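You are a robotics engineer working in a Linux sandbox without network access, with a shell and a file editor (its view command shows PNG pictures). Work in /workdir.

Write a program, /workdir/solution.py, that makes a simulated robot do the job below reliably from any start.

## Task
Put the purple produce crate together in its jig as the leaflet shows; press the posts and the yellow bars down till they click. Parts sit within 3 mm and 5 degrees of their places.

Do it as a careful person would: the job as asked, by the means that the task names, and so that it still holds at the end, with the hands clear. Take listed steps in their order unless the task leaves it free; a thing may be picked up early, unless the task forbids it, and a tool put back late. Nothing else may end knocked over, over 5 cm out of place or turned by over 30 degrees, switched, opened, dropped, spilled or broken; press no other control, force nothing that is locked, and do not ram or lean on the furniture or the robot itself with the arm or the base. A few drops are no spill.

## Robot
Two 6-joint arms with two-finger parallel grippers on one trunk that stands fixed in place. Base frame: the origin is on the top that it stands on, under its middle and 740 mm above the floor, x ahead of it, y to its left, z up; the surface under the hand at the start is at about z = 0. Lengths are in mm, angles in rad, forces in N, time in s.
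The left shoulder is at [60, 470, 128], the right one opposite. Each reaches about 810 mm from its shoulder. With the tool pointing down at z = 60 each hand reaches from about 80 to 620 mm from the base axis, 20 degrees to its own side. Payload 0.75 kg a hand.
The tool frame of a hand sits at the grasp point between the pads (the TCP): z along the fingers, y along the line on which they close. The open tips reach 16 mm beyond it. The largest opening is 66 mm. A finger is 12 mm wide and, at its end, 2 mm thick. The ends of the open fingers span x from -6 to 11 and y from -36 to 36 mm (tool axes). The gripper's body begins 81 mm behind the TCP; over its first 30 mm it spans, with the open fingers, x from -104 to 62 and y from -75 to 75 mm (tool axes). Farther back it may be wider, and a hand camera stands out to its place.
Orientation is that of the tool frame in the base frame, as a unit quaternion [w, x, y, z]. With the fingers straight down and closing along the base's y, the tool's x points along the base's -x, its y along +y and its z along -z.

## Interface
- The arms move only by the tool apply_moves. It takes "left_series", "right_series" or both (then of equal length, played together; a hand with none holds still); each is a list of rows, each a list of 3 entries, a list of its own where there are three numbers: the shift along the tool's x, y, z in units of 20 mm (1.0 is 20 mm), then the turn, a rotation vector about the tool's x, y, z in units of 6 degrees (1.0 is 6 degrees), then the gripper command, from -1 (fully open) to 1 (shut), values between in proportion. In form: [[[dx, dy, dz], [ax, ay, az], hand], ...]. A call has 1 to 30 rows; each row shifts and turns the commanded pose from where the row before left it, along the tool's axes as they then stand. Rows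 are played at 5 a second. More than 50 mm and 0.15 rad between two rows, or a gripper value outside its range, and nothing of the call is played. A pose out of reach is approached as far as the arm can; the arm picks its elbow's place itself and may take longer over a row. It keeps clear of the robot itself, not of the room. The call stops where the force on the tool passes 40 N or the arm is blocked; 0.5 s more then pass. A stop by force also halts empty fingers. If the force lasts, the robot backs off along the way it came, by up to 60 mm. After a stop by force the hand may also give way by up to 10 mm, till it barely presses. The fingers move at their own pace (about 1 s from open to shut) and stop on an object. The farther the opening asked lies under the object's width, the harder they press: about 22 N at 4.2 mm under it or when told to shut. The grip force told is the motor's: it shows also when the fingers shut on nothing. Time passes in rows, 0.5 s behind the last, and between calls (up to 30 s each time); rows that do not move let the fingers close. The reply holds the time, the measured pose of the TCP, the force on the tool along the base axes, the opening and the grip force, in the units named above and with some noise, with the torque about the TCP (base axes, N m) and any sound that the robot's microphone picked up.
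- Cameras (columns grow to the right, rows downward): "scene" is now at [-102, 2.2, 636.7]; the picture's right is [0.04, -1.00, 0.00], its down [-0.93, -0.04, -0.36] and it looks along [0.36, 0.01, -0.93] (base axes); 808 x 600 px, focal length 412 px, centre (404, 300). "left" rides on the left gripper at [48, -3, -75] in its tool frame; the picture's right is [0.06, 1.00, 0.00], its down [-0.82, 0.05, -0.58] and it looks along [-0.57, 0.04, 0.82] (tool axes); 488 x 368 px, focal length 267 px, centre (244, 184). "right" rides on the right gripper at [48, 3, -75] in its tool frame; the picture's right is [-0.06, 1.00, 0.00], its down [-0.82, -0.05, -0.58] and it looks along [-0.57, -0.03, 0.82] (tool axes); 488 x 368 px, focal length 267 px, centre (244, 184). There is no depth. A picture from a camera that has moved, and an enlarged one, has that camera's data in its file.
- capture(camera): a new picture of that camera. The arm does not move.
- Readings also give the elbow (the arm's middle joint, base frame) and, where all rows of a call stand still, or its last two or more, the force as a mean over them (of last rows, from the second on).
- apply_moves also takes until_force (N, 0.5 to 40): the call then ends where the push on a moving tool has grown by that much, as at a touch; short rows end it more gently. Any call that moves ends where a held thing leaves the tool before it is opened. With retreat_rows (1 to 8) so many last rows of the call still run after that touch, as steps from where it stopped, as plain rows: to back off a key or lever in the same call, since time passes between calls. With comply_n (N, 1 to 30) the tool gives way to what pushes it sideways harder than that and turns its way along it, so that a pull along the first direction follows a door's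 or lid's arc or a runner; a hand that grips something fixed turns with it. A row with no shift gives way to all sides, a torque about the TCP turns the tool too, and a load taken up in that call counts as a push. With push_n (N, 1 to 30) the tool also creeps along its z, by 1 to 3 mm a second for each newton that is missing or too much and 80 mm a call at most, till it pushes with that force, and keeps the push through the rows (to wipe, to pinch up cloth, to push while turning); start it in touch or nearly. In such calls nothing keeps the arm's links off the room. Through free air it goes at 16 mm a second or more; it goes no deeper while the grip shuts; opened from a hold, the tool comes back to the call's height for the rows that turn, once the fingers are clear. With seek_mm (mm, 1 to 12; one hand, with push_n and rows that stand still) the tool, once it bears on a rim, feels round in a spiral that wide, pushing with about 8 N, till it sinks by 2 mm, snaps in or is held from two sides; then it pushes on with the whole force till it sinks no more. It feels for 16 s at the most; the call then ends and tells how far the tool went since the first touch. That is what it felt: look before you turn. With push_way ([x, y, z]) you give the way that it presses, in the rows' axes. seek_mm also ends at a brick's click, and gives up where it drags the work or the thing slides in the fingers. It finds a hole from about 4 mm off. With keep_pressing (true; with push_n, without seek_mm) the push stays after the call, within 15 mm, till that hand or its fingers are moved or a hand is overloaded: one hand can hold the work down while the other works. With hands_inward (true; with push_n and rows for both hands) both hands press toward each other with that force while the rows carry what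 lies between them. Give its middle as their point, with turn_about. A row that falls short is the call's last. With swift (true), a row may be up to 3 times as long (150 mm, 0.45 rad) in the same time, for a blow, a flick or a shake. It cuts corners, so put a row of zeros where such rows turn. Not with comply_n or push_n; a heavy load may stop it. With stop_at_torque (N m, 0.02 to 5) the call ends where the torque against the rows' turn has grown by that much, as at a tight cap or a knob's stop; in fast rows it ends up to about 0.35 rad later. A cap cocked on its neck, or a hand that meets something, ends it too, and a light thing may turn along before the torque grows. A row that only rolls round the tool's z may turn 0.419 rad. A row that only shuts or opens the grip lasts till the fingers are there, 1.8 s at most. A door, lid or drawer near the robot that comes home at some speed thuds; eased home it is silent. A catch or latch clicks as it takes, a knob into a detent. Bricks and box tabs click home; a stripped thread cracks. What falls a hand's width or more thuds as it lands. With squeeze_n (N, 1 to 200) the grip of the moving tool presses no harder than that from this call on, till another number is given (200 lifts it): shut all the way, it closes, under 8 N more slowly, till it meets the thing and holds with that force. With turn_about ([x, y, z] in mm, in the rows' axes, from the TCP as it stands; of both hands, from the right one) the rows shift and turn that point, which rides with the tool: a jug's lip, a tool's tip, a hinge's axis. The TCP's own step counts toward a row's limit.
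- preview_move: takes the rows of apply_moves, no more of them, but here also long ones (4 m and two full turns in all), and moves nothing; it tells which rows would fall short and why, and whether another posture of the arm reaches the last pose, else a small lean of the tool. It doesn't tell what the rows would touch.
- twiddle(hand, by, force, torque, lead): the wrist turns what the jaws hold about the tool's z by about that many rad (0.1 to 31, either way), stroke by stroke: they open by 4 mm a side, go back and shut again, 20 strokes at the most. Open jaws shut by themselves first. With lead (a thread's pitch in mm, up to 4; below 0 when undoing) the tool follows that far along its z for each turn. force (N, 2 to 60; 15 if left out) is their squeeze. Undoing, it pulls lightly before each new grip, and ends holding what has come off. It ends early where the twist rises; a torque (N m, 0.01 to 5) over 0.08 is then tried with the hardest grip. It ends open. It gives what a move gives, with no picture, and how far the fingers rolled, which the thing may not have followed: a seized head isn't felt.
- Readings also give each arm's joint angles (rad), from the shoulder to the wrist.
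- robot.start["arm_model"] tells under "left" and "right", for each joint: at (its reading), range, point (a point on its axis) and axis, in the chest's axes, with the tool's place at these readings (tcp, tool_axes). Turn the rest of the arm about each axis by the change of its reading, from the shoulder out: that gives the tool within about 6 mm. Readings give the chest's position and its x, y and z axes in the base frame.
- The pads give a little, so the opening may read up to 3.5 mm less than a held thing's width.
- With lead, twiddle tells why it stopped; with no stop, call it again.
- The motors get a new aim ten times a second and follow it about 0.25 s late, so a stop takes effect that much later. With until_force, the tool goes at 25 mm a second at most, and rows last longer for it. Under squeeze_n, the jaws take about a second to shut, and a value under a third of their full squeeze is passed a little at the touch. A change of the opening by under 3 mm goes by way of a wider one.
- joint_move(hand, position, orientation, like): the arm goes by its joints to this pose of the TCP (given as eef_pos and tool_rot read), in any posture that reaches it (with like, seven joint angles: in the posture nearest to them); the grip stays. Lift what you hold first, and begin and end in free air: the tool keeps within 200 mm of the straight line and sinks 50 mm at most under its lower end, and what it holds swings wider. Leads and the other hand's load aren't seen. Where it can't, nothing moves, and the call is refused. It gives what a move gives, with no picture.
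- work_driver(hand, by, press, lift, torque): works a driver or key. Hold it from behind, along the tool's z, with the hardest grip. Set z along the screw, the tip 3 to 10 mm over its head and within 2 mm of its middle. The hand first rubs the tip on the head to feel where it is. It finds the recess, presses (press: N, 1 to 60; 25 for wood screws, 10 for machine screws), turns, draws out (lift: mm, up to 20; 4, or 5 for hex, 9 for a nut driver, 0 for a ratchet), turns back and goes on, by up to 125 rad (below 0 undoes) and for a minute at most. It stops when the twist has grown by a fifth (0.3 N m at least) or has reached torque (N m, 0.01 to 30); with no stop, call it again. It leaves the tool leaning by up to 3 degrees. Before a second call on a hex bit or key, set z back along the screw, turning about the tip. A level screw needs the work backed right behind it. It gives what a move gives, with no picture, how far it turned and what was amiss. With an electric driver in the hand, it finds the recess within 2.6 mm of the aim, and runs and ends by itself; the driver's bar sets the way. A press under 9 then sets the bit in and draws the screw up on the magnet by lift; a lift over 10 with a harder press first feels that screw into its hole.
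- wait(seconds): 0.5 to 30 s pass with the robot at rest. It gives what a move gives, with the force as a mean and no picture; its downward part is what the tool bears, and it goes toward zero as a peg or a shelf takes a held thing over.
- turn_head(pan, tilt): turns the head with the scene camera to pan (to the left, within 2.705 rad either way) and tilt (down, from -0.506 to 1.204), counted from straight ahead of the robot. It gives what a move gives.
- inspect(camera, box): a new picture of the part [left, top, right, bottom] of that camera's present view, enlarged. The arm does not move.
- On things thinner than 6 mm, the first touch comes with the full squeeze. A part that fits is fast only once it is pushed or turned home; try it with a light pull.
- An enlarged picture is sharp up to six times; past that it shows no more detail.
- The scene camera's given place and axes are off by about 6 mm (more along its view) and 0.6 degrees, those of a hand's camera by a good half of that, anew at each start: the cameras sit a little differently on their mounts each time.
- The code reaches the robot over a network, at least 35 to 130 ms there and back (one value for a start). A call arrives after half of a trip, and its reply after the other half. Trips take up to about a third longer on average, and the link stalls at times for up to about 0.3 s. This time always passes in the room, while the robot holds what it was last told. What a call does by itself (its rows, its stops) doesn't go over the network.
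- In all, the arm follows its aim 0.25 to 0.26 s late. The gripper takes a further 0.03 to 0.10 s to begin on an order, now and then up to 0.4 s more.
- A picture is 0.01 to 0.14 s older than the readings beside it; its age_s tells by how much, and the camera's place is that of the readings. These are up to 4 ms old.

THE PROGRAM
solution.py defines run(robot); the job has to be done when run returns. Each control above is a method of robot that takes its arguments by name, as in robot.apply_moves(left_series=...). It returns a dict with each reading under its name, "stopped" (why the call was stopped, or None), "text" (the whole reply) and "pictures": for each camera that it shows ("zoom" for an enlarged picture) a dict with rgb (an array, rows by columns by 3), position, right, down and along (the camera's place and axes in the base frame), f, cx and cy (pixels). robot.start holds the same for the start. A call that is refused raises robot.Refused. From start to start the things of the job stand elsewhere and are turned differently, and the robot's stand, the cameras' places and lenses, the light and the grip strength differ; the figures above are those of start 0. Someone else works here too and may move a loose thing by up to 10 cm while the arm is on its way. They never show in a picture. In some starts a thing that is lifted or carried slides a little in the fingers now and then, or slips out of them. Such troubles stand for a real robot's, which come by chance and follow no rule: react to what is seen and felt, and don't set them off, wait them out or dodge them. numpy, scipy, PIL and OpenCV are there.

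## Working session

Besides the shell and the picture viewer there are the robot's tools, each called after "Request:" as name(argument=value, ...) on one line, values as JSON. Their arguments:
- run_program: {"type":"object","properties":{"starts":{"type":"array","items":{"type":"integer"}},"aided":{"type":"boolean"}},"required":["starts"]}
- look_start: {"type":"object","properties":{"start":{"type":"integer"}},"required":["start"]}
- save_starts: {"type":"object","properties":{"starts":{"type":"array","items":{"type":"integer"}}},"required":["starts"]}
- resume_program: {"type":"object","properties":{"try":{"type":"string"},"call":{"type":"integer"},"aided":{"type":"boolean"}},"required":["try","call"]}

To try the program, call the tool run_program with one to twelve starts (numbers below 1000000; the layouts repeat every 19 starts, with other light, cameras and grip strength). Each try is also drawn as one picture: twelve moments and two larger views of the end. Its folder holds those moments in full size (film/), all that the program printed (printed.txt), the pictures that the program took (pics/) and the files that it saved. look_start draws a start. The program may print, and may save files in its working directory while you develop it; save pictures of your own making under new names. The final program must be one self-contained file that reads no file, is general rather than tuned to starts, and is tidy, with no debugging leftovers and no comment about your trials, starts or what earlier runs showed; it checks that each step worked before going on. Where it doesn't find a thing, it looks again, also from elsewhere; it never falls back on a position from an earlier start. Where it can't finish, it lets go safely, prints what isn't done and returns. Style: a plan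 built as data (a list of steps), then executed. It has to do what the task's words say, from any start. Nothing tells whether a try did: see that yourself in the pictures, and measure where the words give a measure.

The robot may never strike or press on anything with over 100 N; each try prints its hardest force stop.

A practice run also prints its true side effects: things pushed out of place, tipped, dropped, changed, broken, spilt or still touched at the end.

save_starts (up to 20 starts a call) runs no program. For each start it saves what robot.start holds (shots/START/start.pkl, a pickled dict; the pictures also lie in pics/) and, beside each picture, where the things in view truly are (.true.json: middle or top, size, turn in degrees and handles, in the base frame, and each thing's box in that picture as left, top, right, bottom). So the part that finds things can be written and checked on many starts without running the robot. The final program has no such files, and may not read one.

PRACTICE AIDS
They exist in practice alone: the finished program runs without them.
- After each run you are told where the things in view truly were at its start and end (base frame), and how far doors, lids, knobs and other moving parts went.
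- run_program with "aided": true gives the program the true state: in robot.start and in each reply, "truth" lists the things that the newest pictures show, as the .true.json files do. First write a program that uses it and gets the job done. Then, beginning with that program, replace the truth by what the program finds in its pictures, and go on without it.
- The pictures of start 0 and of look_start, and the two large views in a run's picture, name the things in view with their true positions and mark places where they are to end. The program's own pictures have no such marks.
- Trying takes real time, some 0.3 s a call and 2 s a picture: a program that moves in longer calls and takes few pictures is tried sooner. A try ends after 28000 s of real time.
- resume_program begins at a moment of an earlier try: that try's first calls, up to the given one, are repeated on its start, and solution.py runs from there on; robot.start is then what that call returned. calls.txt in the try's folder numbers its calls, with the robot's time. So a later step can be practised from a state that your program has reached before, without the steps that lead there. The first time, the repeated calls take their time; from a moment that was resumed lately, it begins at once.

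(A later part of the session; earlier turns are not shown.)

```bash
cd /workdir; cat src/e_eyes.py
```

```text
# ---------------------------------------------------------------- looking

# The kit: each part's kind, the holder that it comes in, and its place there.
KIT = {f"post {i + 1}": ("post", "block", shift(x, y, 6))
       for i, (x, y) in enumerate(((31, 31), (-31, 31), (-31, -31), (31, -31)))}
KIT.update({name: (name[:-2], "stand", shift(0, y, 8))
            for name, y in (("short wall 1", -66), ("short wall 2", -22), ("long wall 1", 22), ("long wall 2", 66))})
KIT.update({"bar 1": ("bar", None, None), "bar 2": ("bar", None, None)})


def kind_of(name):
    return KIT[name][0]


def shape_of(name):
    return {"floor": FLOOR, "block": BLOCK, "stand": STAND}.get(name) or SHAPES[kind_of(name)]


def level(a, z=None):
    return shift(a[0, 3], a[1, 3], a[2, 3] if z is None else z) @ turn(z=yaw_of(a))


class Bench:
    """The robot, its cameras and what is known of the things on the table."""

    def __init__(self, robot):
        self.robot = robot
        self.arms = {}
        self.arms.update({side: Arm(robot, side, self.arms) for side in ("left", "right")})
        self.lens = {name: View(picture) for name, picture in robot.start["pictures"].items()}
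        self.scene_error = np.eye(4)
        self.poses = {"scene": self.lens["scene"].told}
        self.stocked = {name for name in KIT if KIT[name][1]}  # still in their holders
        self.placed = {}  # each part of the crate with its pose on the floor

    def view(self, camera, points=None, margin=8):
        """A new picture, enlarged about these points if any are given."""
        if points is None:
            return View(self.robot.capture(camera=camera)["pictures"][camera])
        lens = self.lens[camera]
        eye = self.poses["scene"] if camera == "scene" else self.arms[camera].tool @ self.arms[camera].mount
        at = lens.pixels(carry(inv(eye), points))
        low, high = at.min(0) - margin, at.max(0) + margin
        size = lens.size * np.clip(((high - low) / lens.size).max(), 1 / 6, 1)
        low = np.clip((low + high - size) / 2, 0, lens.size - size)
        box = [int(round(v)) for v in np.r_[low, low + size]]
        return View(self.robot.inspect(camera=camera, box=box)["pictures"]["zoom"])

    def close_up(self, name, camera="scene", margin=8):
        return self.view(camera, carry(self.poses[name], shape_of(name).corners()), margin)

    def state(self):
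        """All poses, with those of the hands, their cameras and what they hold brought up to date."""
        for side, arm in self.arms.items():
            self.poses[side] = arm.tool
            self.poses[side + " camera"] = arm.tool @ arm.mount
            self.poses[side + " forearm"] = arm.forearm()
            if arm.load:
                self.poses[arm.load] = arm.tool @ arm.hold
        self.poses.update({name: self.poses["floor"] @ place for name, place in self.placed.items()})
        return dict(self.poses)

    def sight(self, view, camera, name, weight=1.0):
        cover = [(shape_of(other), other) for other in [*KIT, "floor", "block", "stand"] if other != name and other in self.poses]
        for side, arm in self.arms.items():
            cover += [(hand_shape(arm.opening), side), (FOREARM, side + " forearm")]
        return Sight(view, camera if camera == "scene" else camera + " camera", shape_of(name), name, cover, weight)

    # -- the floor and the hands

    def find_floor(self):
        """Finds the crate's floor, and from it where the scene camera truly is."""
        whole = self.view("scene")
        poses = dict(self.state(), floor=shift(200, 0, FLOOR_TOP))
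        sights = [self.sight(whole, "scene", "floor")]
        trials = around(poses["floor"], (0, 100, 4), (1, 120, 4), (5, 16 * DEG, 2 * DEG))
        fits = [fit(dict(poses, floor=t), ["floor"], sights, [(None, "floor", t, spread(8, 1))], (6, 4, 3))[0]
                for t in hunt(sights, poses, "floor", trials)]
        poses = max(fits, key=sights[0].match)
        halves = [carry(poses["floor"], [(x, y, 0) for x in (-110, 110) for y in ys]) for ys in ((-155, 0), (0, 155))]
        sights = [self.sight(self.view("scene", half), "scene", "floor") for half in halves]
        poses = fit(poses, ["floor"], sights, reaches=(8, 4))[0]
        ties = [(None, "floor", level(poses["floor"], FLOOR_TOP), spread((50, 50, 0.01), (0.001, 0.001, 20))),
                (None, "scene", whole.told, spread(6, 0.6))]
        poses = fit(poses, ["floor", "scene"], sights, ties, (8, 4, 3, 3))[0]
        if min(s.match(poses) for s in sights) < 0.55:
            return False
        self.poses.update(floor=poses["floor"], scene=poses["scene"])
        self.scene_error = inv(whole.told) @ poses["scene"]
        return True

    def find_fingers(self, arm):
        """Finds where the hand's camera sits, from the fingertips in its picture."""
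        view = self.view(arm.side, carry(arm.tool, [(0, -45, 20), (0, 45, 20), (15, 0, -10)]))
        sights = [Sight(view, "eye", hand_shape(arm.opening), "tool", solid=False)]
        poses, ties = dict(tool=np.eye(4), eye=arm.mount), [(None, "eye", arm.mount, spread(4, 0.35))]
        trials = around(arm.mount, (0, 9, 1), (1, 9, 1), (2, 12, 1.5))
        poses = max((fit(dict(poses, eye=t), ["eye"], sights, ties, (12, 8, 4, 3))[0]
                     for t in hunt(sights, poses, "eye", trials, 5)), key=sights[0].match)
        note('find_fingers', arm.side, sights[0].match(poses), six(inv(arm.mount) @ poses["eye"])); show(sights, poses, 'fingers')
        if sights[0].match(poses) < 0.55:
            return False
        arm.mount = poses["eye"]
        return True

    def find_hand(self, arm):
        """Finds the hand from its picture of the floor, knowing little beforehand."""
        eye, poses, doubt = arm.side + " camera", self.state(), arm.uncertainty()
        sights = [self.sight(self.view(arm.side), arm.side, "floor")]
        wide = np.clip(3 * np.sqrt(np.diag(doubt))[3:], 1.5 * DEG, 10 * DEG)
        wrist = around(arm.tool @ shift(z=-200), (3, wide[0], 0.6 * DEG), (4, wide[1], 0.6 * DEG), (5, wide[2], 1.5 * DEG))
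        ties = [(arm.side, eye, arm.mount, RIGID), (None, arm.side, arm.tool, np.linalg.inv(doubt))]
        fits = [fit({**poses, eye: t, arm.side: t @ inv(arm.mount)}, [arm.side, eye], sights, ties, (10, 6, 4, 3))
                for t in hunt(sights, poses, eye, wrist @ shift(z=200) @ arm.mount, 5)]
        poses, covariance = max(fits, key=lambda f: sights[0].match(f[0]))
        note('find_hand', arm.side, sights[0].match(poses), six(inv(arm.tool) @ poses[arm.side]))
        if sights[0].match(poses) < 0.55:
            return False
        arm.learn(poses[arm.side], covariance[:6, :6])
        return True

    def observe(self, arm, things, views, play=spread((2, 0.4, 2), (1.5, 3, 1.5)), reaches=(12, 6, 4, 3)):
        """Fits the hand, what it holds and the things named to pictures.

        `things` tells for each how well it is known, or None for a fixed one; `views`
        are pairs of camera and picture.  Returns the poses, the hand's covariance and the matches."""
        poses, eye = self.state(), arm.side + " camera"
        free = [arm.side, eye] + [name for name, known in things.items() if known is not None]
        ties = [(None, arm.side, arm.tool, np.linalg.inv(arm.uncertainty())), (arm.side, eye, arm.mount, RIGID)]
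        ties += [("floor", name, self.placed[name], things[name]) if name in self.placed
                 else (None, name, poses[name], things[name]) for name in free[2:]]
        names = list(things)
        if arm.load:
            free.append(arm.load)
            names.append(arm.load)
            ties.append((arm.side, arm.load, arm.hold, play))
        sights = [self.sight(view, camera, name) for camera, view in views for name in names]
        poses, covariance = fit(poses, free, sights, ties, reaches)
        show(sights, poses, 'observe'); global LAST; LAST = sights, covariance  # DEV
        return poses, covariance[:6, :6], matches(sights, poses)

    def accept(self, arm, poses, covariance):
        arm.learn(poses[arm.side], covariance)
        if arm.load:
            arm.hold = inv(poses[arm.side]) @ poses[arm.load]
        self.poses.update(poses)

    # -- the loose parts

    def refine(self, names, views, slack, reaches=(10, 6, 4, 3)):
        """Fits parts to pictures of the scene camera.  Returns the poses and the poorest match."""
        poses = self.state()
        sights = [self.sight(view, "scene", name) for view in views for name in names]
        poses = fit(poses, names, sights, [(None, name, poses[name], slack) for name in names], reaches)[0]
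        return poses, min(matches(sights, poses).values())

    def find_holder(self, holder):
        """Finds the block of posts or the stand of walls, with the parts that are still in it."""
        names = [name for name in KIT if name in self.stocked and KIT[name][1] == holder]
        colour, height, reach = ("wood", 15, 36) if holder == "block" else ("purple", 60, 48)
        whole, camera = self.view("scene"), self.poses["scene"]
        patches = blobs(whole, camera, colour, height, 700, 29)
        patches.sort(key=lambda p: abs(p[:, 1].mean() - self.poses.get(holder, shift(y=-280 if holder == "block" else 280))[1, 3]))
        inner = {"post": [(x, y, z) for x in (-9, 9) for y in (-9, 9) for z in (35, 70, 105)],
                 "long wall": [(x, 0, z) for x in np.linspace(-104, 104, 7) for z in (40, 70, 92)],
                 "short wall": [(x, 0, z) for x in np.linspace(-64, 64, 5) for z in (40, 70, 92)]}
        points = np.vstack([carry(KIT[name][2], inner[kind_of(name)]) for name in names])
        middle = shift(*-np.mean([KIT[name][2][:2, 3] for name in names], 0)) if holder == "stand" else np.eye(4)
        for patch in patches[:3]:
            centre = shift(*(patch[:, :2].min(0) + patch[:, :2].max(0)) / 2)
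            trials = around(centre, (0, reach, 3), (1, reach, 3), (5, np.pi, 3 * DEG)) @ middle
            shares = coloured(whole, camera, trials, points, "black" if holder == "block" else "purple")
            if holder == "block":
                shares += 0.5 * coloured(whole, camera, trials, [(x, y, 12) for x in (-46, 0, 46) for y in (-46, 0, 46)], "wood")
            else:
                beyond = [carry(KIT[name][2], (end * (shape_of(name).boxes[0, 1, 0] + 6), 0, 90)) for name in names for end in (1, -1)]
                shares -= 0.3 * coloured(whole, camera, trials, beyond, "purple")
            best = trials[np.argsort(-shares)[:1500]]
            view = self.view("scene", carry(best[0], np.vstack([carry(KIT[name][2], shape_of(name).corners()) for name in names])), 14)
            results = []
            for start in distinct(best, lambda t: np.vstack([(t @ KIT[name][2])[:3, 3] for name in names]), 4):
                for lean in ((0,) if holder == "block" else (3.3 * DEG, -3.3 * DEG)):
                    results.append(self.fit_holder(holder, names, start, lean, view))
            poses, match = max(results, key=lambda result: result[1])
            note('find_holder', holder, [round(r[1], 2) for r in results], six(poses[holder]))
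            if match > 0.5:
                self.poses.update({name: poses[name] for name in [holder, *names]})
                return True
        return False

    def fit_holder(self, holder, names, start, lean, view):
        places = {name: KIT[name][2] @ shift(z=11) @ turn(x=lean) @ shift(z=-11) for name in names}
        self.poses.update({name: start @ place for name, place in places.items()}, **{holder: start})
        poses = self.state()
        sights = [self.sight(view, "scene", name) for name in names]
        whole = Sight(view, "scene", joined(sights, poses, holder), holder, solid=False)
        start = hunt([whole], poses, holder, around(start, (0, 7 if holder == "block" else 14, 1), (1, 7, 1), (5, 6 * DEG, DEG)), 4, 1)[0]
        poses.update({name: start @ place for name, place in places.items()}, **{holder: start})
        ties = [(None, holder, start, spread((10, 10, 0.2), (0.05, 0.05, 10)))]
        poses = fit(poses, [holder, *names], sights, ties + [(holder, n, places[n], spread(0.2, 0.2)) for n in names], (8, 5))[0]
        slack = spread((1, 1, 0.2), (1, 1, 2)) if holder == "block" else spread((6, 1, 0.2), (1.5, 0.2, 0.5))
        poses = fit(poses, [holder, *names], sights, ties + [(holder, n, places[n], slack) for n in names], (6, 4, 3))[0]
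        return poses, np.mean(list(matches(sights, poses).values()))

    def find_bars(self, names):
        """Finds the bars that lie on the table; each name goes to the one nearest to where it was."""
        whole, found, name = self.view("scene"), [], names[0]
        before = {n: self.poses.pop(n, self.poses["floor"]) for n in names}
        for patch in blobs(whole, self.poses["scene"], "yellow", BAR_THICKNESS, 2500):
            (x, y), (a, b), angle = cv2.minAreaRect(np.float32(patch[:, :2]))
            if not (140 < max(a, b) < 205 and min(a, b) < 50):
                continue
            self.poses[name] = shift(x, y) @ turn(z=(angle + 90 * (b > a)) * DEG)
            view = self.close_up(name)
            self.poses[name] = hunt([self.sight(view, "scene", name)], self.state(), name,
                                    around(self.poses[name], (0, 20, 1), (1, 6, 1), (5, 3 * DEG, 0.5 * DEG)), 5, 1)[0]
            poses, match = self.refine([name], [view], spread((5, 5, 0.05), (0.05, 0.05, 5)))
            note('find_bar', match, six(poses[name]))
            del self.poses[name]
            if match > 0.45:
                found.append(poses[name])
        for name in names[:len(found)]:
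            self.poses[name] = found.pop(int(np.argmin([np.linalg.norm(p[:2, 3] - before[name][:2, 3]) for p in found])))
        return names[0] in self.poses
```

```bash
cd /workdir; cat src/f_skills.py
```

```text
# ---------------------------------------------------------------- grasps

CLEAR = 146.0  # nothing on the table is this high, the leaflet aside
FLOOR_PLAY = spread((0.7, 0.7, 0.01), (0.01, 0.01, 0.3))
WIDTH = {"post": 24, "long wall": 10, "short wall": 10, "bar": 28}
OPENING = {"post": 42, "long wall": 34, "short wall": 34, "bar": 54}


def grasp(kind, along=0.0, tilt=0.0):
    """The tool's pose in the part's frame.  The hand's camera is on the -x side;
    a tilt leans the hand toward +x, so that the camera looks more steeply down."""
    height = {"post": 62, "bar": 3.5}.get(kind, 74)
    return shift(along, 0, height) @ turn(y=tilt * DEG) @ DOWN @ shift(z=-16)


def likenesses(kind):
    """The turns that leave a part looking the same."""
    return [turn(z=k * np.pi / 2) for k in range(0, 4, 1 if kind == "post" else 2)]


def raised(name, part, height=CLEAR):
    """The part set upright with its underside at this height."""
    return level(part, height)


class Fitter(Bench):
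    """Handles the parts."""

    # -- choosing

    def room(self, arm, tool, opening, name):
        """The least gap between the hand and all that it must not touch."""
        points = carry(tool, hand_shape(opening).skin(9))
        x, y, z = points.T
        gaps = [np.min(np.hypot(x + 0.157 * z, y) - np.where(z < 25, 45, 28)),  # the camera's pole
                np.min((345 + 0.72 * z - x) * 0.81 + 1000 * (z > 275))]  # the leaflet
        for other in self.arms.values():
            foot = other.chain.points[0]
            gaps.append(np.min(np.maximum(np.hypot(x - foot[0], y - foot[1]) - np.where(z < 85, 100, 65), z - 190)))
        poses = self.state()
        gaps += [shape_of(other).distance(carry(inv(poses[other]), points))
                 for other in [*KIT, "block", "stand"] if other in poses and other != name]
        return min(gaps)

    def cost(self, arm, name, part, hand, top):
        """How bad it is to hold a part so at this pose, and with its underside up to `top` over it."""
        strain = max(arm.strain(part @ hand), arm.strain(level(part, max(top, part[2, 3])) @ hand))
        if strain == np.inf:
            return strain
        gap = self.room(arm, part @ hand, OPENING[kind_of(name)], name)
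        return strain + (max(12 - gap, 0) / 5) ** 2

    def best_turn(self, arm, name, part, hand, top=CLEAR, watched=False):
        """The cheapest of a part's like poses, with its cost.  Where the scene camera
        is to watch, the hand's bulky side had better point away from it."""
        options = [part @ like for like in likenesses(kind_of(name))]
        costs = [self.cost(arm, name, p, hand, top) + watched * 0.5 * (1 + (p @ hand)[0, 0]) for p in options]
        return options[int(np.argmin(costs))], min(costs)

    # -- getting ready

    def calibrate(self, arm):
        """Learns the arm's errors from a few pictures of the crate's floor."""
        if not self.find_fingers(arm):
            note("no fingers")
        for x, y, yaw in ((0, 90, 90), (-60, 60, 0), (-20, 120, 45)):
            arm.travel(self.poses["floor"] @ shift(x, y * arm.sign, 190) @ turn(z=-arm.sign * yaw * DEG) @ DOWN)
            self.find_hand(arm)
        arm.park()

    # -- taking

    def aim_at(self, arm, name, reach):
        """Looks at a part with the hand's camera and puts the hand's pose right."""
        names = [n for n in self.stocked if KIT[n][1] == KIT[name][1]] if name in self.stocked else [name]
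        things = {n: spread((0.7, 0.7, 0.3), (0.7, 0.7, 1)) for n in names}
        poses, covariance, match = self.observe(arm, things, [(arm.side, self.view(arm.side))], reaches=(reach, 8, 5, 3))
        note('aim_at', name, match, 'tool', six(inv(arm.tool) @ poses[arm.side]), 'part', six(inv(self.poses[name]) @ poses[name]))
        if match[name] < 0.45:
            raise Trouble(f"{name} is not where it was")
        self.accept(arm, poses, covariance)

    def take(self, arm, name, hand):
        """Grips a part and lifts it clear."""
        kind = kind_of(name)
        self.poses[name] = part = self.best_turn(arm, name, self.poses[name], hand)[0]
        hover = shape_of(name).boxes[..., 2].max() - (hand @ shift(z=16))[2, 3] + (40 if kind == "bar" else 22)
        arm.grip = 1 - OPENING[kind] / 33
        above = part @ shift(z=hover) @ hand
        arm.travel(shift(z=max(CLEAR + 35 - above[2, 3], 0)) @ above)
        arm.go(above, pace=15)
        self.aim_at(arm, name, 18)
        arm.glide(self.poses[name] @ shift(z=hover - 14) @ hand)
        stopped = arm.glide(self.poses[name] @ hand, pace=6)
        if stopped:
            raise Trouble(stopped)
        self.aim_at(arm, name, 14)
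        if np.linalg.norm(offset(self.poses[name] @ hand, arm.tool)[:3]) > 1.8:
            arm.settle(self.poses[name] @ hand, 1.2, 2)
        arm.fingers(0)
        note('gripped', name, arm.opening, 'miss', six(inv(self.poses[name] @ hand) @ arm.tool))
        if not WIDTH[kind] - 4.5 < arm.opening < WIDTH[kind] + 2:
            raise Trouble(f"the fingers missed {name}")
        arm.load, arm.hold = name, inv(arm.tool) @ self.poses[name]
        arm.hold[1, 3] -= carry(arm.hold, (hand @ shift(z=10))[:3, 3])[1]
        self.stocked.discard(name)
        part = arm.tool @ arm.hold
        arm.glide(part @ shift(z=28) @ inv(arm.hold), free=True)
        self.check_hold(arm)
        arm.go(level(part @ shift(z=100), CLEAR) @ inv(arm.hold), pace=18)
        self.check_hold(arm)

    def check_hold(self, arm):
        if arm.opening < WIDTH[kind_of(arm.load)] - 5:
            raise Trouble(f"{arm.load} slipped out")

    # -- placing

    def measure(self, arm, place, points):
        """Finds how the held part stands to the crate.  The scene camera looks at these points of the part."""
        name = arm.load
        self.check_hold(arm)
        views = [(arm.side, self.view(arm.side)), ("scene", self.view("scene", carry(arm.tool @ arm.hold, points)))]
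        things = {"floor": FLOOR_PLAY, **{n: spread(0.3, 0.2) for n in self.placed}}
        poses, covariance, match = self.observe(arm, things, views)
        note('measure', name, match, '\n      at', six(inv(poses["floor"] @ place) @ poses[name]), 'hold', six(inv(arm.hold) @ inv(poses[arm.side]) @ poses[name]),
             'tool', six(inv(arm.tool) @ poses[arm.side]), 'floor', six(inv(self.poses["floor"]) @ poses["floor"])[[0, 1, 5]])
        if match[name] < 0.45 or match["floor"] < 0.45:
            raise Trouble(f"{name} is not seen in the hand")
        self.accept(arm, poses, covariance)

    def tool_for(self, arm, place):
        return self.poses["floor"] @ place @ inv(arm.hold)

    def miss(self, arm, place):
        return offset(self.poses["floor"] @ place, arm.tool @ arm.hold)

    def bring(self, arm, place):
        """Carries the held part over its place.  Returns that place, turned the handiest way."""
        floor = self.poses["floor"]
        part = self.best_turn(arm, arm.load, floor @ place, inv(arm.hold), watched=True)[0]
        arm.travel(level(part, CLEAR) @ inv(arm.hold))
        self.check_hold(arm)
        return inv(floor) @ part

    def let_go(self, arm, wider=18):
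        """Opens the fingers and draws the hand up."""
        name, part = arm.load, arm.tool @ arm.hold
        arm.fingers(WIDTH[kind_of(name)] + wider)
        arm.load, self.poses[name] = None, part
        arm.glide(shift(z=30) @ arm.tool, pace=6)
        arm.go(shift(z=max(CLEAR + 40 - arm.tool[2, 3], 20)) @ arm.tool, pace=20)

    def stand_post(self, arm, place):
        place = self.bring(arm, place)
        foot = [(x, y, z) for x in (-30, 30) for y in (-30, 30) for z in (-10, 40)]
        arm.go(self.tool_for(arm, place @ shift(z=20)), pace=18)
        self.measure(arm, place, foot)
        arm.settle(self.tool_for(arm, place @ shift(z=6)), 1.5, 2, arm.hold[:3, 3])
        arm.glide(self.tool_for(arm, place @ shift(z=-1.5)), pace=2, free=False)
        note('stood', six(nudge(np.eye(4), self.miss(arm, place))))
        name = arm.load
        self.let_go(arm, 30)
        self.poses[name] = level(self.poses[name], FLOOR_TOP)

    def seat_post(self, arm, place):
        name, place = arm.load, self.bring(arm, place)
        foot = [(x, y, z) for x in (-30, 30) for y in (-30, 30) for z in (-10, 40)]
        arm.go(self.tool_for(arm, place @ shift(z=SOCKET_DEPTH + 18)), pace=18)
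        self.measure(arm, place, foot)
        arm.settle(self.tool_for(arm, place @ shift(z=SOCKET_DEPTH + 5)), 0.8, 3, arm.hold[:3, 3])
        arm.heard = ""
        arm.play([arm.command] * 3, push_n=18, seek_mm=4)
        note('seated', six(nudge(np.eye(4), self.miss(arm, place))), arm.heard)
        if self.miss(arm, place)[2] > 3:
            raise Trouble("post not in")
        self.let_go(arm)
        self.placed[name] = place

    def inspect_part(self, name):
        self.state()
        view = self.close_up(name)
        poses = self.state()
        sights = [self.sight(view, "scene", n) for n in ["floor", *self.placed]]
        ties = [(None, "floor", poses["floor"], FLOOR_PLAY)]
        ties += [("floor", n, place, spread(2, 2) if n == name else spread(0.3, 0.2)) for n, place in self.placed.items()]
        poses = fit(poses, ["floor", *self.placed], sights, ties)[0]
        show(sights, poses, 'inspect')
        note('inspect', name, matches(sights, poses), six(inv(poses["floor"] @ self.placed[name]) @ poses[name]))
        self.poses["floor"] = poses["floor"]

    def do_post(self, x, y):
        left, right = self.arms["left"], self.arms["right"]
        if not self.find_holder("block"):
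            raise Trouble("no block")
        hand = grasp("post")
        names = [n for n in self.stocked if kind_of(n) == "post"]
        name = min(names, key=lambda n: self.best_turn(right, n, self.poses[n], hand)[1])
        self.take(right, name, hand)
        arm = right
        if y > 0:
            self.stand_post(right, shift(-SOCKET_X, np.clip(-self.poses["floor"][1, 3], -55, 55)))
            right.park()
            poses, match = self.refine([name], [self.close_up(name)], spread((3, 3, 0.1), (0.1, 0.1, 5)))
            note('standing', match, six(inv(self.poses[name]) @ poses[name]))
            self.poses[name] = poses[name]
            arm = left
            self.take(left, name, hand)
        self.seat_post(arm, shift(x, y, -SOCKET_DEPTH))
        arm.park()
        self.inspect_part(name)

    # -- walls

    def choose_grasp(self, arm, name, options, place=None):
        """The best of some grasps for taking a part and, if a place is given, for putting it there."""
        costs = []
        for along, tilt in options:
            hand = grasp(kind_of(name), along, tilt)
            costs.append((abs(tilt) / 30) ** 2 + (along / 25) ** 2 + self.best_turn(arm, name, self.poses[name], hand)[1])
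            if place is not None:
                costs[-1] += self.best_turn(arm, name, self.poses["floor"] @ place, hand)[1]
        note('choose', name, options, costs)
        return options[int(np.argmin(costs))]

    def slide_wall(self, arm, place):
        name, place = arm.load, self.bring(arm, place)
        half = shape_of(name).boxes[0, 1, 0]
        whole = [(x, y, z) for x in (-half - 20, half + 20) for y in (-12, 12) for z in (-40, WALL_HEIGHT)]
        entry = place @ shift(z=WALL_HEIGHT)
        arm.go(self.tool_for(arm, entry @ shift(z=30)))
        self.measure(arm, entry, whole)

        def dipped(depth, rise, back):
            """The wall with one lower corner so deep in its groove and so far back from its end, and the other end raised."""
            return entry @ shift(half - back, 0, -depth) @ turn(y=rise / (2 * half)) @ shift(-half)

        arm.settle(self.tool_for(arm, dipped(-5, 14, 2)), 0.9, 3, arm.hold[:3, 3])
        checkpoint(self, 'dipped')
        self.measure(arm, dipped(-5, 14, 2), whole)
        for depth, rise, back in ((7, 14, 2), (8, 12, -2), (14, 2, -1.5), (30, 0, 0)):
            arm.glide(self.tool_for(arm, dipped(depth, rise, back)), pace=2.5, free=False)
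            note('dipped', depth, six(nudge(np.eye(4), self.miss(arm, dipped(depth, rise, back)))))
        self.measure(arm, dipped(30, 0, 0), whole)
        arm.glide(self.tool_for(arm, place @ shift(z=-2)), pace=4, free=False)
        note('wall down', six(nudge(np.eye(4), self.miss(arm, place))))
        self.let_go(arm)
        self.placed[name] = place

    def hand_over(self, giver, taker, hand):
        """Passes a wall from hand to hand above the crate."""
        name = giver.load
        meeting = shift(self.poses["floor"][0, 3], 0, CLEAR + 6) @ turn(z=giver.sign * np.pi / 2)
        giver.travel(meeting @ inv(giver.hold))
        self.measure(giver, inv(self.poses["floor"]) @ meeting, shape_of(name).corners())
        taker.grip = 1 - OPENING[kind_of(name)] / 33
        goal = lambda: self.state()[name] @ turn(z=np.pi) @ hand
        taker.travel(goal() @ shift(z=-60) @ shift(x=-40))
        taker.go(goal() @ shift(z=-45), pace=12)
        for back in (35, 0):
            poses, covariance, match = self.observe(taker, {"floor": FLOOR_PLAY, name: None}, [(taker.side, self.view(taker.side))], reaches=(18, 10, 5, 3))
            note('hand_over', match, six(inv(taker.tool) @ poses[taker.side]))
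            self.accept(taker, poses, covariance)
            taker.glide(goal() @ shift(z=-back))
        taker.fingers(0)
        note('taken', taker.opening, six(inv(goal()) @ taker.tool))
        taker.hold = inv(taker.tool) @ self.state()[name] @ turn(z=np.pi)
        taker.load, giver.load = name, None
        giver.fingers(OPENING[kind_of(name)])
        giver.glide(giver.tool @ shift(z=-45), pace=6)
        giver.park()

    def do_wall(self, kind, place):
        left, right = self.arms["left"], self.arms["right"]
        if not self.find_holder("stand"):
            raise Trouble("no stand")
        name = max(n for n in self.stocked if kind_of(n) == kind)
        arm = left
        if place[1, 3] < -50:
            along, tilt = self.choose_grasp(left, name, [(42, 45), (42, 35)])
            self.take(left, name, grasp(kind, along, tilt))
            self.hand_over(left, right, grasp(kind, 18, 65 - tilt))
            arm = right
        else:
            self.take(left, name, grasp(kind, *self.choose_grasp(left, name, [(a, t) for a in (0, 20) for t in (0, 15, 25, 35)], place)))
        checkpoint(self, 'wall in hand')
        self.slide_wall(arm, place)
        arm.park()
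        self.inspect_part(name)

    # -- bars

    def rest_bar(self, arm, place):
        name, place = arm.load, self.bring(arm, place)
        self.measure(arm, place, shape_of(name).corners())
        arm.settle(self.tool_for(arm, place @ shift(z=6)), 1.5, 2, arm.hold[:3, 3])
        arm.glide(self.tool_for(arm, place @ shift(z=-1)), pace=2, free=False)
        self.let_go(arm, 26)
        self.poses[name] = level(self.poses[name], FLOOR_TOP + WALL_HEIGHT)

    def seat_bar(self, arm, place):
        name, place = arm.load, self.bring(arm, place)
        whole = [(x, y, z) for x in (-95, 95) for y in (-16, 16) for z in (-40, 20)]
        self.measure(arm, place, whole)
        arm.settle(self.tool_for(arm, place @ shift(z=18)), 0.9, 3, arm.hold[:3, 3])
        checkpoint(self, 'bar over pins')
        arm.heard = ""
        arm.glide(self.tool_for(arm, place @ shift(z=3)), pace=2, free=False)
        note('bar on', six(nudge(np.eye(4), self.miss(arm, place))), arm.heard)
        arm.play([arm.command] * 12, push_n=18)
        note('bar pressed', six(nudge(np.eye(4), self.miss(arm, place))), arm.heard, arm.force)
        self.let_go(arm)
        self.placed[name] = place

    def do_bar(self, place):
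        left, right = self.arms["left"], self.arms["right"]
        names = [n for n in ("bar 1", "bar 2") if n not in self.placed]
        if not self.find_bars(names):
            raise Trouble("no bars")
        name, arm = names[0], right
        options = [(a, t) for a in (0, 15, -15) for t in (0, 15, -15)]
        if place[1, 3] > 0:
            rest = shift(0, np.clip(-self.poses["floor"][1, 3], -50, 50), WALL_HEIGHT)
            self.take(right, name, grasp("bar", *self.choose_grasp(right, name, options, rest)))
            self.rest_bar(right, rest)
            right.park()
            poses, match = self.refine([name], [self.close_up(name)], spread((3, 3, 0.1), (0.1, 0.1, 5)))
            note('resting', match, six(inv(self.poses[name]) @ poses[name]))
            self.poses[name] = poses[name]
            arm = left
        self.take(arm, name, grasp("bar", *self.choose_grasp(arm, name, options, place)))
        self.seat_bar(arm, place)
        arm.park()
        self.inspect_part(name)
```

```bash
cd /workdir; cat src/harness.py dev.py src/dev.py 2>/dev/null; cat tmp/e6.py tmp/e7.py tmp/e8.py tmp/tile.py
```

```text
# DEV harness ------------------------------------------------------------
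import pickle, os, time, traceback
def freeze(o):
    if isinstance(o, Logged): return ('$robot',)
    if type(o).__name__ in ('Arm', 'Chain', 'View') or isinstance(o, Bench):
        d = dict(o.__dict__); d.pop('both', 0)
        if isinstance(o, View): d.pop('rgb', 0); d.pop('tone', 0)
        return ('$obj', type(o).__name__, freeze(d))
    if isinstance(o, dict): return {k: freeze(v) for k, v in o.items() if k != 'pictures'}
    return o
def thaw(o, robot):
    if isinstance(o, tuple) and len(o) and isinstance(o[0], str) and o[0] == '$robot': return robot
    if isinstance(o, tuple) and len(o) and isinstance(o[0], str) and o[0] == '$obj':
        x = object.__new__(globals()[o[1]]); x.__dict__.update(thaw(o[2], robot)); return x
    if isinstance(o, dict): return {k: thaw(v, robot) for k, v in o.items()}
    return o
class Logged:
    def __init__(s, robot, calls=0):
        s.robot, s.calls, s.start, s.Refused, s.t = robot, calls, robot.start, robot.Refused, 0
        s.offline = getattr(robot, 'offline', False) is True
        if not s.offline:
            s.file = open('replies.pkl', 'wb'); pickle.dump((calls, 'start', {}, robot.start), s.file)
        global LOG; LOG = s
    def __getattr__(s, name):
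        f = getattr(s.robot, name)
        def g(**k):
            s.calls += 1
            r = f(**k); s.t = r.get('time', s.t)
            if not s.offline:
                c = dict(r); c['pictures'] = {n: {a: b for a, b in p.items() if a != 'rgb'} for n, p in (r.get('pictures') or {}).items()}
                pickle.dump((s.calls, name, k, c), s.file); s.file.flush()
            return r
        return g
LOG = None
def note(*a):
    a = [{k: round(float(v), 2) for k, v in x.items()} if isinstance(x, dict) else [round(float(v), 2) for v in x] if isinstance(x, list) and x and isinstance(x[0], float) else x for x in a]
    line = ' '.join(str(round(float(x), 2)) if isinstance(x, (float, np.floating)) else str(x) for x in a)
    if LOG: line = f'[{LOG.calls} {LOG.t:.0f}s] ' + line
    if LOG and not LOG.offline: open('log.txt', 'a').write(line + '\n')
    else: print(line, flush=True)
def checkpoint(bench, tag=''):
    if not LOG.offline: pickle.dump(freeze(bench), open(f'ck_{LOG.calls}.pkl', 'wb'))
    note('== checkpoint', tag)
def restore(robot, run, call, fresh=True):
    b = thaw(pickle.load(open(f'/workdir/runs/{run}/ck_{call}.pkl', 'rb')), Logged(robot, call))
    for a in b.arms.values(): a.both, a.adrift = b.arms, getattr(a, 'adrift', True)
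    if fresh:
        b.arms['left'].take_reply(b.robot.wait(seconds=0.5))
        for a in b.arms.values(): a.adrift = True; a.anchor()
    return b
def show(sights, poses, tag=''):
    for k, view in enumerate({id(s.view): s.view for s in sights}.values()):
        z = 2 if view.size[0] < 600 else 1.25
        im = cv2.resize((255 * (view.rgb / 255.) ** 0.6).astype(np.uint8), None, fx=z, fy=z, interpolation=cv2.INTER_CUBIC)
        for s in sights:
            if s.view is not view: continue
            s.search(poses, 4)
            if not len(s.points): continue
            for a, w in zip(s.project(poses)[2], s.misses(poses, 1.5)[3]):
                cv2.circle(im, tuple(int(round(((x + .5) * z - .5) * 16)) for x in a), 20, (0, 255, 0) if w > .4 else (255, 255, 0) if w > .1 else (255, 0, 0), -1, cv2.LINE_AA, 4)
        d = '/workdir/tmp/show' if LOG is None or LOG.offline else 'show'
        os.makedirs(d, exist_ok=True)
        cv2.imwrite(f'{d}/{LOG.calls if LOG else 0:04d}_{tag}{k}.jpg'.replace(' ', ''), im[..., ::-1], [cv2.IMWRITE_JPEG_QUALITY, 80])
def said(reply):
    keep = [l for l in reply['text'].split('\n') if not any(w in l for w in ('left_', 'right_', 'chest', 'head pan', 'time:', 'joints allow'))]
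    return ' | '.join(keep)[:400]
def laglog(arm, way, aim):
    if not LOG.offline: open('lag.txt', 'a').write(' '.join(str(round(float(v), 5)) for v in np.r_[arm.sign, bool(arm.load), arm.angles, way, aim - arm.angles]) + '\n')
import numpy as np, json, cv2, glob, pickle
from PIL import Image
def load(path):
    path=path.replace('.png','').replace('.json','')
    d=json.load(open(path+'.json'))
    d={k:(np.array(v) if isinstance(v,list) else v) for k,v in d.items()}
    d['rgb']=np.array(Image.open(path+'.png').convert('RGB'))
    return d
def backproj(p,u,v,z):
    d=p['along']+p['right']*(u-p['cx'])/p['f']+p['down']*(v-p['cy'])/p['f']
    return p['position']+d*(z-p['position'][2])/d[2]
def bright(rgb,g=0.55):
    return (255*(rgb/255.)**g).astype(np.uint8)
def tile(ims,cols,path,size=None):
    ims=[cv2.resize(i,size,interpolation=cv2.INTER_AREA) if size else i for i in ims]
    h=max(i.shape[0] for i in ims); w=max(i.shape[1] for i in ims)
    W=np.zeros((h*((len(ims)+cols-1)//cols),w*cols,3),np.uint8)
    for k,i in enumerate(ims):
        W[(k//cols)*h:(k//cols)*h+i.shape[0],(k%cols)*w:(k%cols)*w+i.shape[1]]=i
    Image.fromarray(W).save(path)
def draw(view,sights,poses,width=1.5,g=0.6,scale=1):
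    im=cv2.resize(bright(view.rgb,g),None,fx=scale,fy=scale,interpolation=cv2.INTER_CUBIC)
    for s in sights:
        if s.view is not view: continue
        s.search(poses,4)
        if not len(s.points): continue
        _,_,at,_,_=s.project(poses); _,_,gap,w=s.misses(poses,width)
        for a,ww in zip(at,w):
            c=(0,255,0) if ww>0.4 else ((255,255,0) if ww>0.1 else (255,0,0))
            cv2.circle(im,tuple(int(round(((x+.5)*scale-.5)*16)) for x in a),18,c,-1,cv2.LINE_AA,4)
    return im
np.set_printoptions(precision=2,suppress=True,linewidth=170)
def six(T):
    from scipy.spatial.transform import Rotation
    return np.r_[T[:3,3],np.degrees(Rotation.from_matrix(T[:3,:3]).as_rotvec())]
class Fake:
    """Offline robot: serves the start pictures, enlarging by interpolation."""
    def __init__(s,n): s.start=pickle.load(open(f'/workdir/shots/{n}/start.pkl','rb')); s.truth=json.load(open(f'/workdir/shots/{n}/pics/000_scene.true.json'))['things']
    def capture(s,camera): return {'pictures':{camera:s.start['pictures'][camera]}}
    def inspect(s,camera,box):
        p=dict(s.start['pictures'][camera]); h,w=p['rgb'].shape[:2]; k=min(w/(box[2]-box[0]),h/(box[3]-box[1]),1.5)
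        p['rgb']=cv2.resize(p['rgb'][box[1]:box[3],box[0]:box[2]],None,fx=k,fy=k,interpolation=cv2.INTER_CUBIC)
        p['f']*=k; p['cx']=(p['cx']-box[0])*k; p['cy']=(p['cy']-box[1])*k
        return {'pictures':{'zoom':p}}
class Replay:
    """Offline robot: plays back the replies of a run from a call on."""
    offline=True
    class Refused(Exception): pass
    class End(BaseException): pass
    def __init__(s,run,call=0):
        s.dir=f'/workdir/runs/{run}'; s.log={}; f=open(s.dir+'/replies.pkl','rb'); s.n=call
        while True:
            try: c,name,k,r=pickle.load(f)
            except Exception: break
            if name=='start': s.start=r
            else: s.log[c]=(name,k,r)
    def reply(s,n):
        r=dict(s.log[n][2])
        for cam,p in r['pictures'].items():
            p['rgb']=np.array(Image.open(glob.glob(f'{s.dir}/pics/{n+1:03d}_{cam}.png')[0]).convert('RGB'))
        return r
    def __getattr__(s,name):
        def g(**k):
            s.n+=1
            if s.n not in s.log or s.log[s.n][0]!=name: raise Replay.End(f'call {s.n}: {name} vs {s.log.get(s.n,[None])[0]}')
            return s.reply(s.n)
        return g
def run(robot):
    b=Fitter(Logged(robot)); L,R=b.arms['left'],b.arms['right']
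    for a in (L,R): a.zero(); a.park()
    note('floor',b.find_floor(),b.find_holder('stand'),b.find_bars(['bar 1','bar 2']),b.find_holder('block'))
    b.calibrate(R); b.calibrate(L); checkpoint(b)
    try:
        for x,y in ((75,115),(-75,115),(75,-115),(-75,-115)):
            b.do_post(x,y); checkpoint(b)
    except Trouble as t: print(t); note('TROUBLE',t)
def run(robot):
    b=restore(robot,'009_start0',176)
    try:
        for kind,place in (('long wall',shift(75)@turn(z=np.pi/2)),('long wall',shift(-75)@turn(z=np.pi/2)),('short wall',shift(0,115)),('short wall',shift(0,-115))):
            b.do_wall(kind,place); checkpoint(b)
        for y in (115,-115):
            b.do_bar(shift(0,y,94)); checkpoint(b)
    except Trouble as t: print(t); note('TROUBLE',t)
def run(robot):
    b=restore(robot,'010_start0',326)
    for a in b.arms.values(): a.lag=np.array([[-3, -20, -12, -1, -5, -5], [3, -4, -1, 1, 5, 5]]) / 1000
    try:
        for y in (115,-115):
            b.do_bar(shift(0,y,94)); checkpoint(b)
    except Trouble as t: print(t); note('TROUBLE',t)
import sys,glob,cv2; sys.path[:0]=['/workdir/src']
from dev import *
fs=[f for a in sys.argv[3:] for f in sorted(glob.glob(a))]
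w=int(sys.argv[2]); ims=[]
for f in fs:
    im=np.array(Image.open(f).convert('RGB'))
    if f.endswith('.png') and 'pics' in f: im=bright(im,0.65)
    im=cv2.resize(im,(w,w*3//4),interpolation=cv2.INTER_AREA); cv2.putText(im,f.split('/')[-1],(4,14),0,0.5,(255,0,255),1,cv2.LINE_AA); ims.append(im)
tile(ims,int(sys.argv[1]),'/workdir/tmp/a.png'); print(len(fs))
```

View /workdir/start0/pics/000_scene.png

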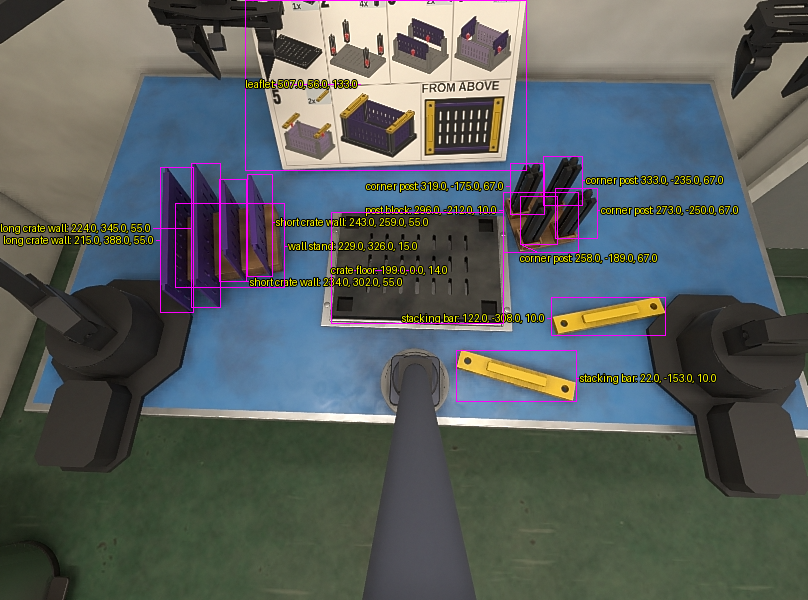

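```bash
cd /workdir; ls runs/012_start0 runs/012_start0/show; cat runs/012_start0/log.txt | cut -c1-260; cat runs/012_start0/calls.txt | tail -80 | cut -c1-200
```

```text
runs/012_start0:
calls.txt
ck_368.pkl
ck_376.pkl
film
film.png
lag.txt
log.txt
pics
printed.txt
replies.pkl
show
solution.py

runs/012_start0/show:
0335_observe0.jpg
0338_observe0.jpg
0345_observe0.jpg
0345_observe1.jpg
0356_observe0.jpg
0359_observe0.jpg
0367_observe0.jpg
0367_observe1.jpg
0376_inspect0.jpg
0382_observe0.jpg
0385_observe0.jpg
0393_observe0.jpg
0393_observe1.jpg
[331 582s] find_bar 0.68 [ 119.68 -309.13   -0.      0.     -0.01  102.98]
[332 582s] find_bar 0.61 [  18.46 -154.67   -0.     -0.     -0.     75.56]
[332 582s] choose bar 1 [(0, 0), (0, 15), (0, -15), (15, 0), (15, 15), (15, -15), (-15, 0), (-15, 15), (-15, -15)] [0.2, 1.05, 0.66, 1.95, 1.27, 0.98, 0.48, 1.56, 1.05]
[335 591s] aim_at bar 1 {'bar 1': 0.84} tool [-0.13 -0.89 -0.39  0.05 -0.07  0.01] part [-0.04  0.13 -0.02 -0.07  0.07  0.04]
[336 593s]    glide [-1.29  0.05 -0.94] [ 0.04  0.06 -0.21] [1 1 1 8 0 8] [  4.08  -6.52   5.96   0.3  -10.69   6.77] [ 0.6 -0.3  1.7]
[337 595s]    glide [ 0.85  0.68 -0.98] [ 0.02 -0.07  0.15] [8 1 1 8 0 8] [ 0.64 -0.9   0.66  1.46 -9.32 -0.05] [0.8 1.  2.8]
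[338 595s] aim_at bar 1 {'bar 1': 0.83} tool [ 0.45  0.   -0.32  0.01  0.03  0.01] part [ 0.06 -0.01 -0.01  0.03 -0.04  0.03]
[339 597s]    settle [-0.52 -0.97  0.18] [ 0.12 -0.24 -0.23] [1 1 1 1 0 1] [ 4.73 -2.18 -0.42  5.63 -4.32  7.21]
[340 598s] gripped bar 1 26.9 miss [ 0.33 -0.57  0.58 -0.11 -0.13  0.18]
[341 601s]    glide [3.08 0.16 0.86] [0.31 0.42 0.04] [8 0 0 8 1 8] [ -0.01 -18.82 -17.25   2.76   0.35  -3.31] [ 1.1  0.2 -4.1]
[345 606s] measure bar 1 {'floor': 0.8, 'post 1': 0.8, 'post 2': 0.89, 'post 3': 0.78, 'post 4': 0.8, 'long wall 2': 0.69, 'long wall 1': 0.71, 'short wall 2': 0.76, 'short wall 1': 0.75, 'bar 1': 0.85} 
      at [-0.88 -3.11 19.02 -1.63  0.12  0.51] hold [-0.24 -0.15 -0.08 -0.12 -0.19 -0.07] tool [-0.87  0.39  0.15 -0.   -0.16  0.15] floor [-0.77  0.04  0.01]
[346 608s]    settle [0.52 0.63 3.45] [0.14 0.36 0.18] [1 1 1 1 0 1] [ 5.35 -8.96 -0.76 -1.14 -2.33  4.85]
[347 610s]    settle [ 0.5  -1.33  2.82] [0.36 0.02 0.18] [1 1 1 1 0 1] [ 4.19 -7.7  -8.76  2.   -0.46  1.31]
[348 612s]    glide [ 0.22  0.57 -0.97] [0.14 0.14 0.05] [8 8 1 8 0 0] [  4.06 -11.44   4.76   0.43 -10.5   -5.86] [-0.1 -0.4  2.2]
[350 615s]    glide [ 0.5  -0.27  1.55] [ 0.46  0.33 -0.05] [8 0 0 8 1 8] [  4.08 -25.65  -9.61  -0.88  -5.54  -4.83] [-0.7 -3.  -3.1]
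[353 620s] resting 0.81 [-0.97 -0.29 -0.   -0.    0.01  0.21]
[353 620s] choose bar 1 [(0, 0), (0, 15), (0, -15), (15, 0), (15, 15), (15, -15), (-15, 0), (-15, 15), (-15, -15)] [0.15, 0.4, 0.35, 0.5, 0.76, 0.71, 0.45, 0.77, 0.72]
[356 626s] aim_at bar 1 {'bar 1': 0.79} tool [-0.12  0.19 -0.04 -0.02  0.   -0.06] part [-0.02 -0.04 -0.    0.   -0.03 -0.22]
[357 627s]    glide [-1.58  0.6   2.89] [-0.31 -0.01 -0.26] [8 0 1 8 0 8] [  4.37 -23.5   -4.91   2.07  -2.71   3.12] [ 3.  -4.9  0.9]
[358 630s]    glide [-0.58 -1.7  -4.94] [ 0.51 -0.19 -0.06] [8 8 1 8 0 8] [  4.24 -21.25   9.88   2.59  -9.48   1.91] [ 2.2 -3.8  2.9]
[359 630s] aim_at bar 1 {'bar 1': 0.8} tool [ 0.29  0.26 -0.13 -0.03  0.02  0.02] part [ 0.06 -0.05 -0.   -0.03 -0.02  0.09]
[360 632s]    settle [-0.35  1.37  4.95] [-0.48  0.04  0.04] [1 1 1 1 0 1] [ 3.81 -7.88 -6.77  2.78 -0.82  6.27]
[361 634s]    settle [-1.61 -0.76  0.33] [ 0.32 -0.15  0.01] [1 1 1 1 0 1] [ 5.95 -6.79 -4.67  2.96  4.63  8.37]
[362 635s] gripped bar 1 27.2 miss [-0.63  0.06  2.26 -0.14  0.06  0.01]
[363 638s]    glide [1.42 1.43 6.25] [-0.92  0.28 -0.24] [8 0 0 8 1 8] [  2.98 -28.72 -21.58   2.19   4.81   1.27] [-0.6  2.  -3.8]
[367 640s] measure bar 1 {'floor': 0.82, 'post 1': 0.0, 'post 2': 0.91, 'post 3': 0.0, 'post 4': 0.0, 'long wall 2': 0.77, 'long wall 1': 0.83, 'short wall 2': 0.91, 'short wall 1': 0.0, 'bar 1': 0.83} 
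      at [-2.43 -1.43 16.3   1.43  0.34  0.17] hold [ 0.26  0.06 -0.76  0.33 -0.35 -0.05] tool [ 0.06  0.64 -0.15  0.29 -0.02  0.04] floor [-0.02 -0.03  0.01]
[368 643s]    settle [ 0.36 -0.69  0.23] [ 0.13  0.21 -0.02] [1 1 1 1 0 1] [ 5.65 -8.09 -3.33 -1.84  2.08  8.76]
[368 643s] == checkpoint bar over pins
[369 646s]    glide [ 0.17  0.16 -1.12] [0.16 0.03 0.07] [8 1 1 0 0 8] [ 6.23 -4.6  -3.82 -2.62  1.19 10.94] [ 0.8 -0.8  2.1]
[369 646s] bar on [-0.17  0.12  4.12 -0.16  0.03 -0.07]  
[370 648s]    said heard: snap
[370 648s] bar pressed [ 0.36  0.11  0.49 -1.   -0.48 -0.05]  snap  [-0.3  3.6 19.7]
[372 652s]    glide [ 2.59  0.99 15.44] [-0.24  0.27 -0.32] [8 0 0 8 1 8] [ -1.49 -35.44 -56.66  -1.31  49.36  -2.02] [-1.1  0.7 -3.9]
[375 656s]    said heard: pop, thud
[376 656s] inspect bar 1 {'floor': 0.87, 'post 1': 0.65, 'post 2': 0.94, 'post 3': 0.0, 'post 4': 0.0, 'long wall 2': 0.8, 'long wall 1': 0.86, 'short wall 2': 0.79, 'short wall 1': 0.0, 'bar 1': 0.23} [ 0.19  0.5   0.25 -0.49  0.6   0.11]
[376 656s] == checkpoint 
[378 656s] find_bar 0.68 [ 119.68 -309.13   -0.      0.     -0.01  102.98]
[379 656s] find_bar 0.19 [195.2  182.62  -0.     0.    -0.     4.55]
[379 656s] choose bar 2 [(0, 0), (0, 15), (0, -15), (15, 0), (15, 15), (15, -15), (-15, 0), (-15, 15), (-15, -15)] [1.07, 0.32, 2.01, 0.81, 0.68, 2.23, 1.58, 0.69, 2.57]
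[382 665s] aim_at bar 2 {'bar 2': 0.8} tool [ 0.45  0.48 -0.07 -0.03  0.09 -0.  ] part [ 0.08 -0.09 -0.01  0.07 -0.06  0.  ]
[383 667s]    glide [-1.85 -1.35 -3.41] [ 0.3  -0.67  0.09] [0 1 1 8 0 1] [-2.5  -0.36  3.18  0.13 -3.66  4.14] [-0.9  0.4  2.3]
[384 669s]    glide [-1.45 -1.54 -0.4 ] [ 0.18 -0.69 -0.05] [8 1 1 0 0 1] [ 2.8  -0.69 -0.99 -1.69  7.23 10.51] [0.1 1.2 1.9]
[385 669s] aim_at bar 2 {'bar 2': 0.78} tool [ 0.59 -0.45 -0.54  0.04  0.01 -0.03] part [ 0.07  0.08 -0.02  0.05  0.03 -0.1 ]
[386 671s]    settle [ 0.5  -1.32 -1.11] [-0.01 -0.17 -0.12] [1 1 1 0 0 1] [11.51  2.5   0.56 -1.44 -0.62 16.6 ]
[387 674s]    settle [0.56 0.85 0.25] [-0.07  0.13  0.03] [1 1 1 0 0 1] [ 7.4   1.54 -1.53 -2.32 -1.39 11.64]
[388 675s] gripped bar 2 27.0 miss [ 0.86  1.23  0.33 -0.04  0.38  0.2 ]
[389 677s]    glide [-1.95  0.1  -0.24] [ 0.1  -0.67  0.28] [8 0 0 1 1 0] [  3.34 -20.07 -12.97  -2.28   8.28  -9.11] [ 0.8 -2.2 -7.2]
[393 683s] measure bar 2 {'floor': 0.81, 'post 1': 0.0, 'post 2': 0.0, 'post 3': 0.47, 'post 4': 0.86, 'long wall 2': 0.8, 'long wall 1': 0.78, 'short wall 2': 0.0, 'short wall 1': 0.73, 'bar 1': 0.0, 'bar 2': 0.22} 
      at [ -3.34 -12.22  17.86  -3.58  -0.02   1.42] hold [ 0.28  0.17  0.08 -0.76 -0.6  -0.34] tool [ 0.07  0.23  0.05  0.11 -0.04  0.03] floor [ 0.56  0.79 -0.04]
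[393 683s] TROUBLE bar 2 is not seen in the hand
314 560.2 s inspect
315 562.5 s apply_moves
316 563.6 s apply_moves
317 565.2 s apply_moves
318 568.5 s apply_moves
319 568.6 s capture
320 568.6 s inspect
321 573.1 s apply_moves
322 574.7 s apply_moves
323 576.6 s apply_moves
324 577.6 s apply_moves
325 580.6 s apply_moves
326 579.8 s inspect
327 580.9 s wait
328 581.7 s joint_move
329 582.5 s joint_move
330 582.5 s capture
331 582.6 s inspect
332 583.3 s inspect
333 588.8 s apply_moves
334 591.0 s apply_moves
335 591.1 s capture
336 592.7 s apply_moves
337 595.0 s apply_moves
338 595.1 s capture
339 597.3 s apply_moves
340 598.5 s apply_moves
341 600.8 s apply_moves
342 602.8 s apply_moves
343 605.8 s apply_moves
344 605.8 s capture
345 605.9 s inspect
346 608.3 s apply_moves
347 610.5 s apply_moves
348 611.9 s apply_moves
349 613.1 s apply_moves
350 615.0 s apply_moves
351 615.8 s apply_moves
352 620.0 s apply_moves
353 620.0 s inspect
354 625.0 s apply_moves
355 625.9 s apply_moves
356 626.0 s capture
357 627.4 s apply_moves
358 629.5 s apply_moves
359 629.6 s capture
360 631.8 s apply_moves
361 634.0 s apply_moves
362 635.2 s apply_moves
363 637.5 s apply_moves
364 638.3 s apply_moves
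365 640.5 s apply_moves
366 640.6 s capture
367 640.6 s inspect
368 643.2 s apply_moves
369 645.6 s apply_moves
370 648.5 s apply_moves
371 649.5 s apply_moves
372 651.6 s apply_moves
373 652.3 s apply_moves
374 653.1 s joint_move
375 656.4 s apply_moves
376 656.5 s inspect
377 656.9 s capture
378 656.9 s inspect
379 657.6 s inspect
380 662.7 s apply_moves
381 664.9 s apply_moves
382 664.9 s capture
383 666.8 s apply_moves
384 669.1 s apply_moves
385 669.1 s capture
386 671.4 s apply_moves
387 673.6 s apply_moves
388 674.8 s apply_moves
389 677.1 s apply_moves
390 679.1 s apply_moves
391 683.1 s apply_moves
392 683.1 s capture
393 683.2 s inspect
```

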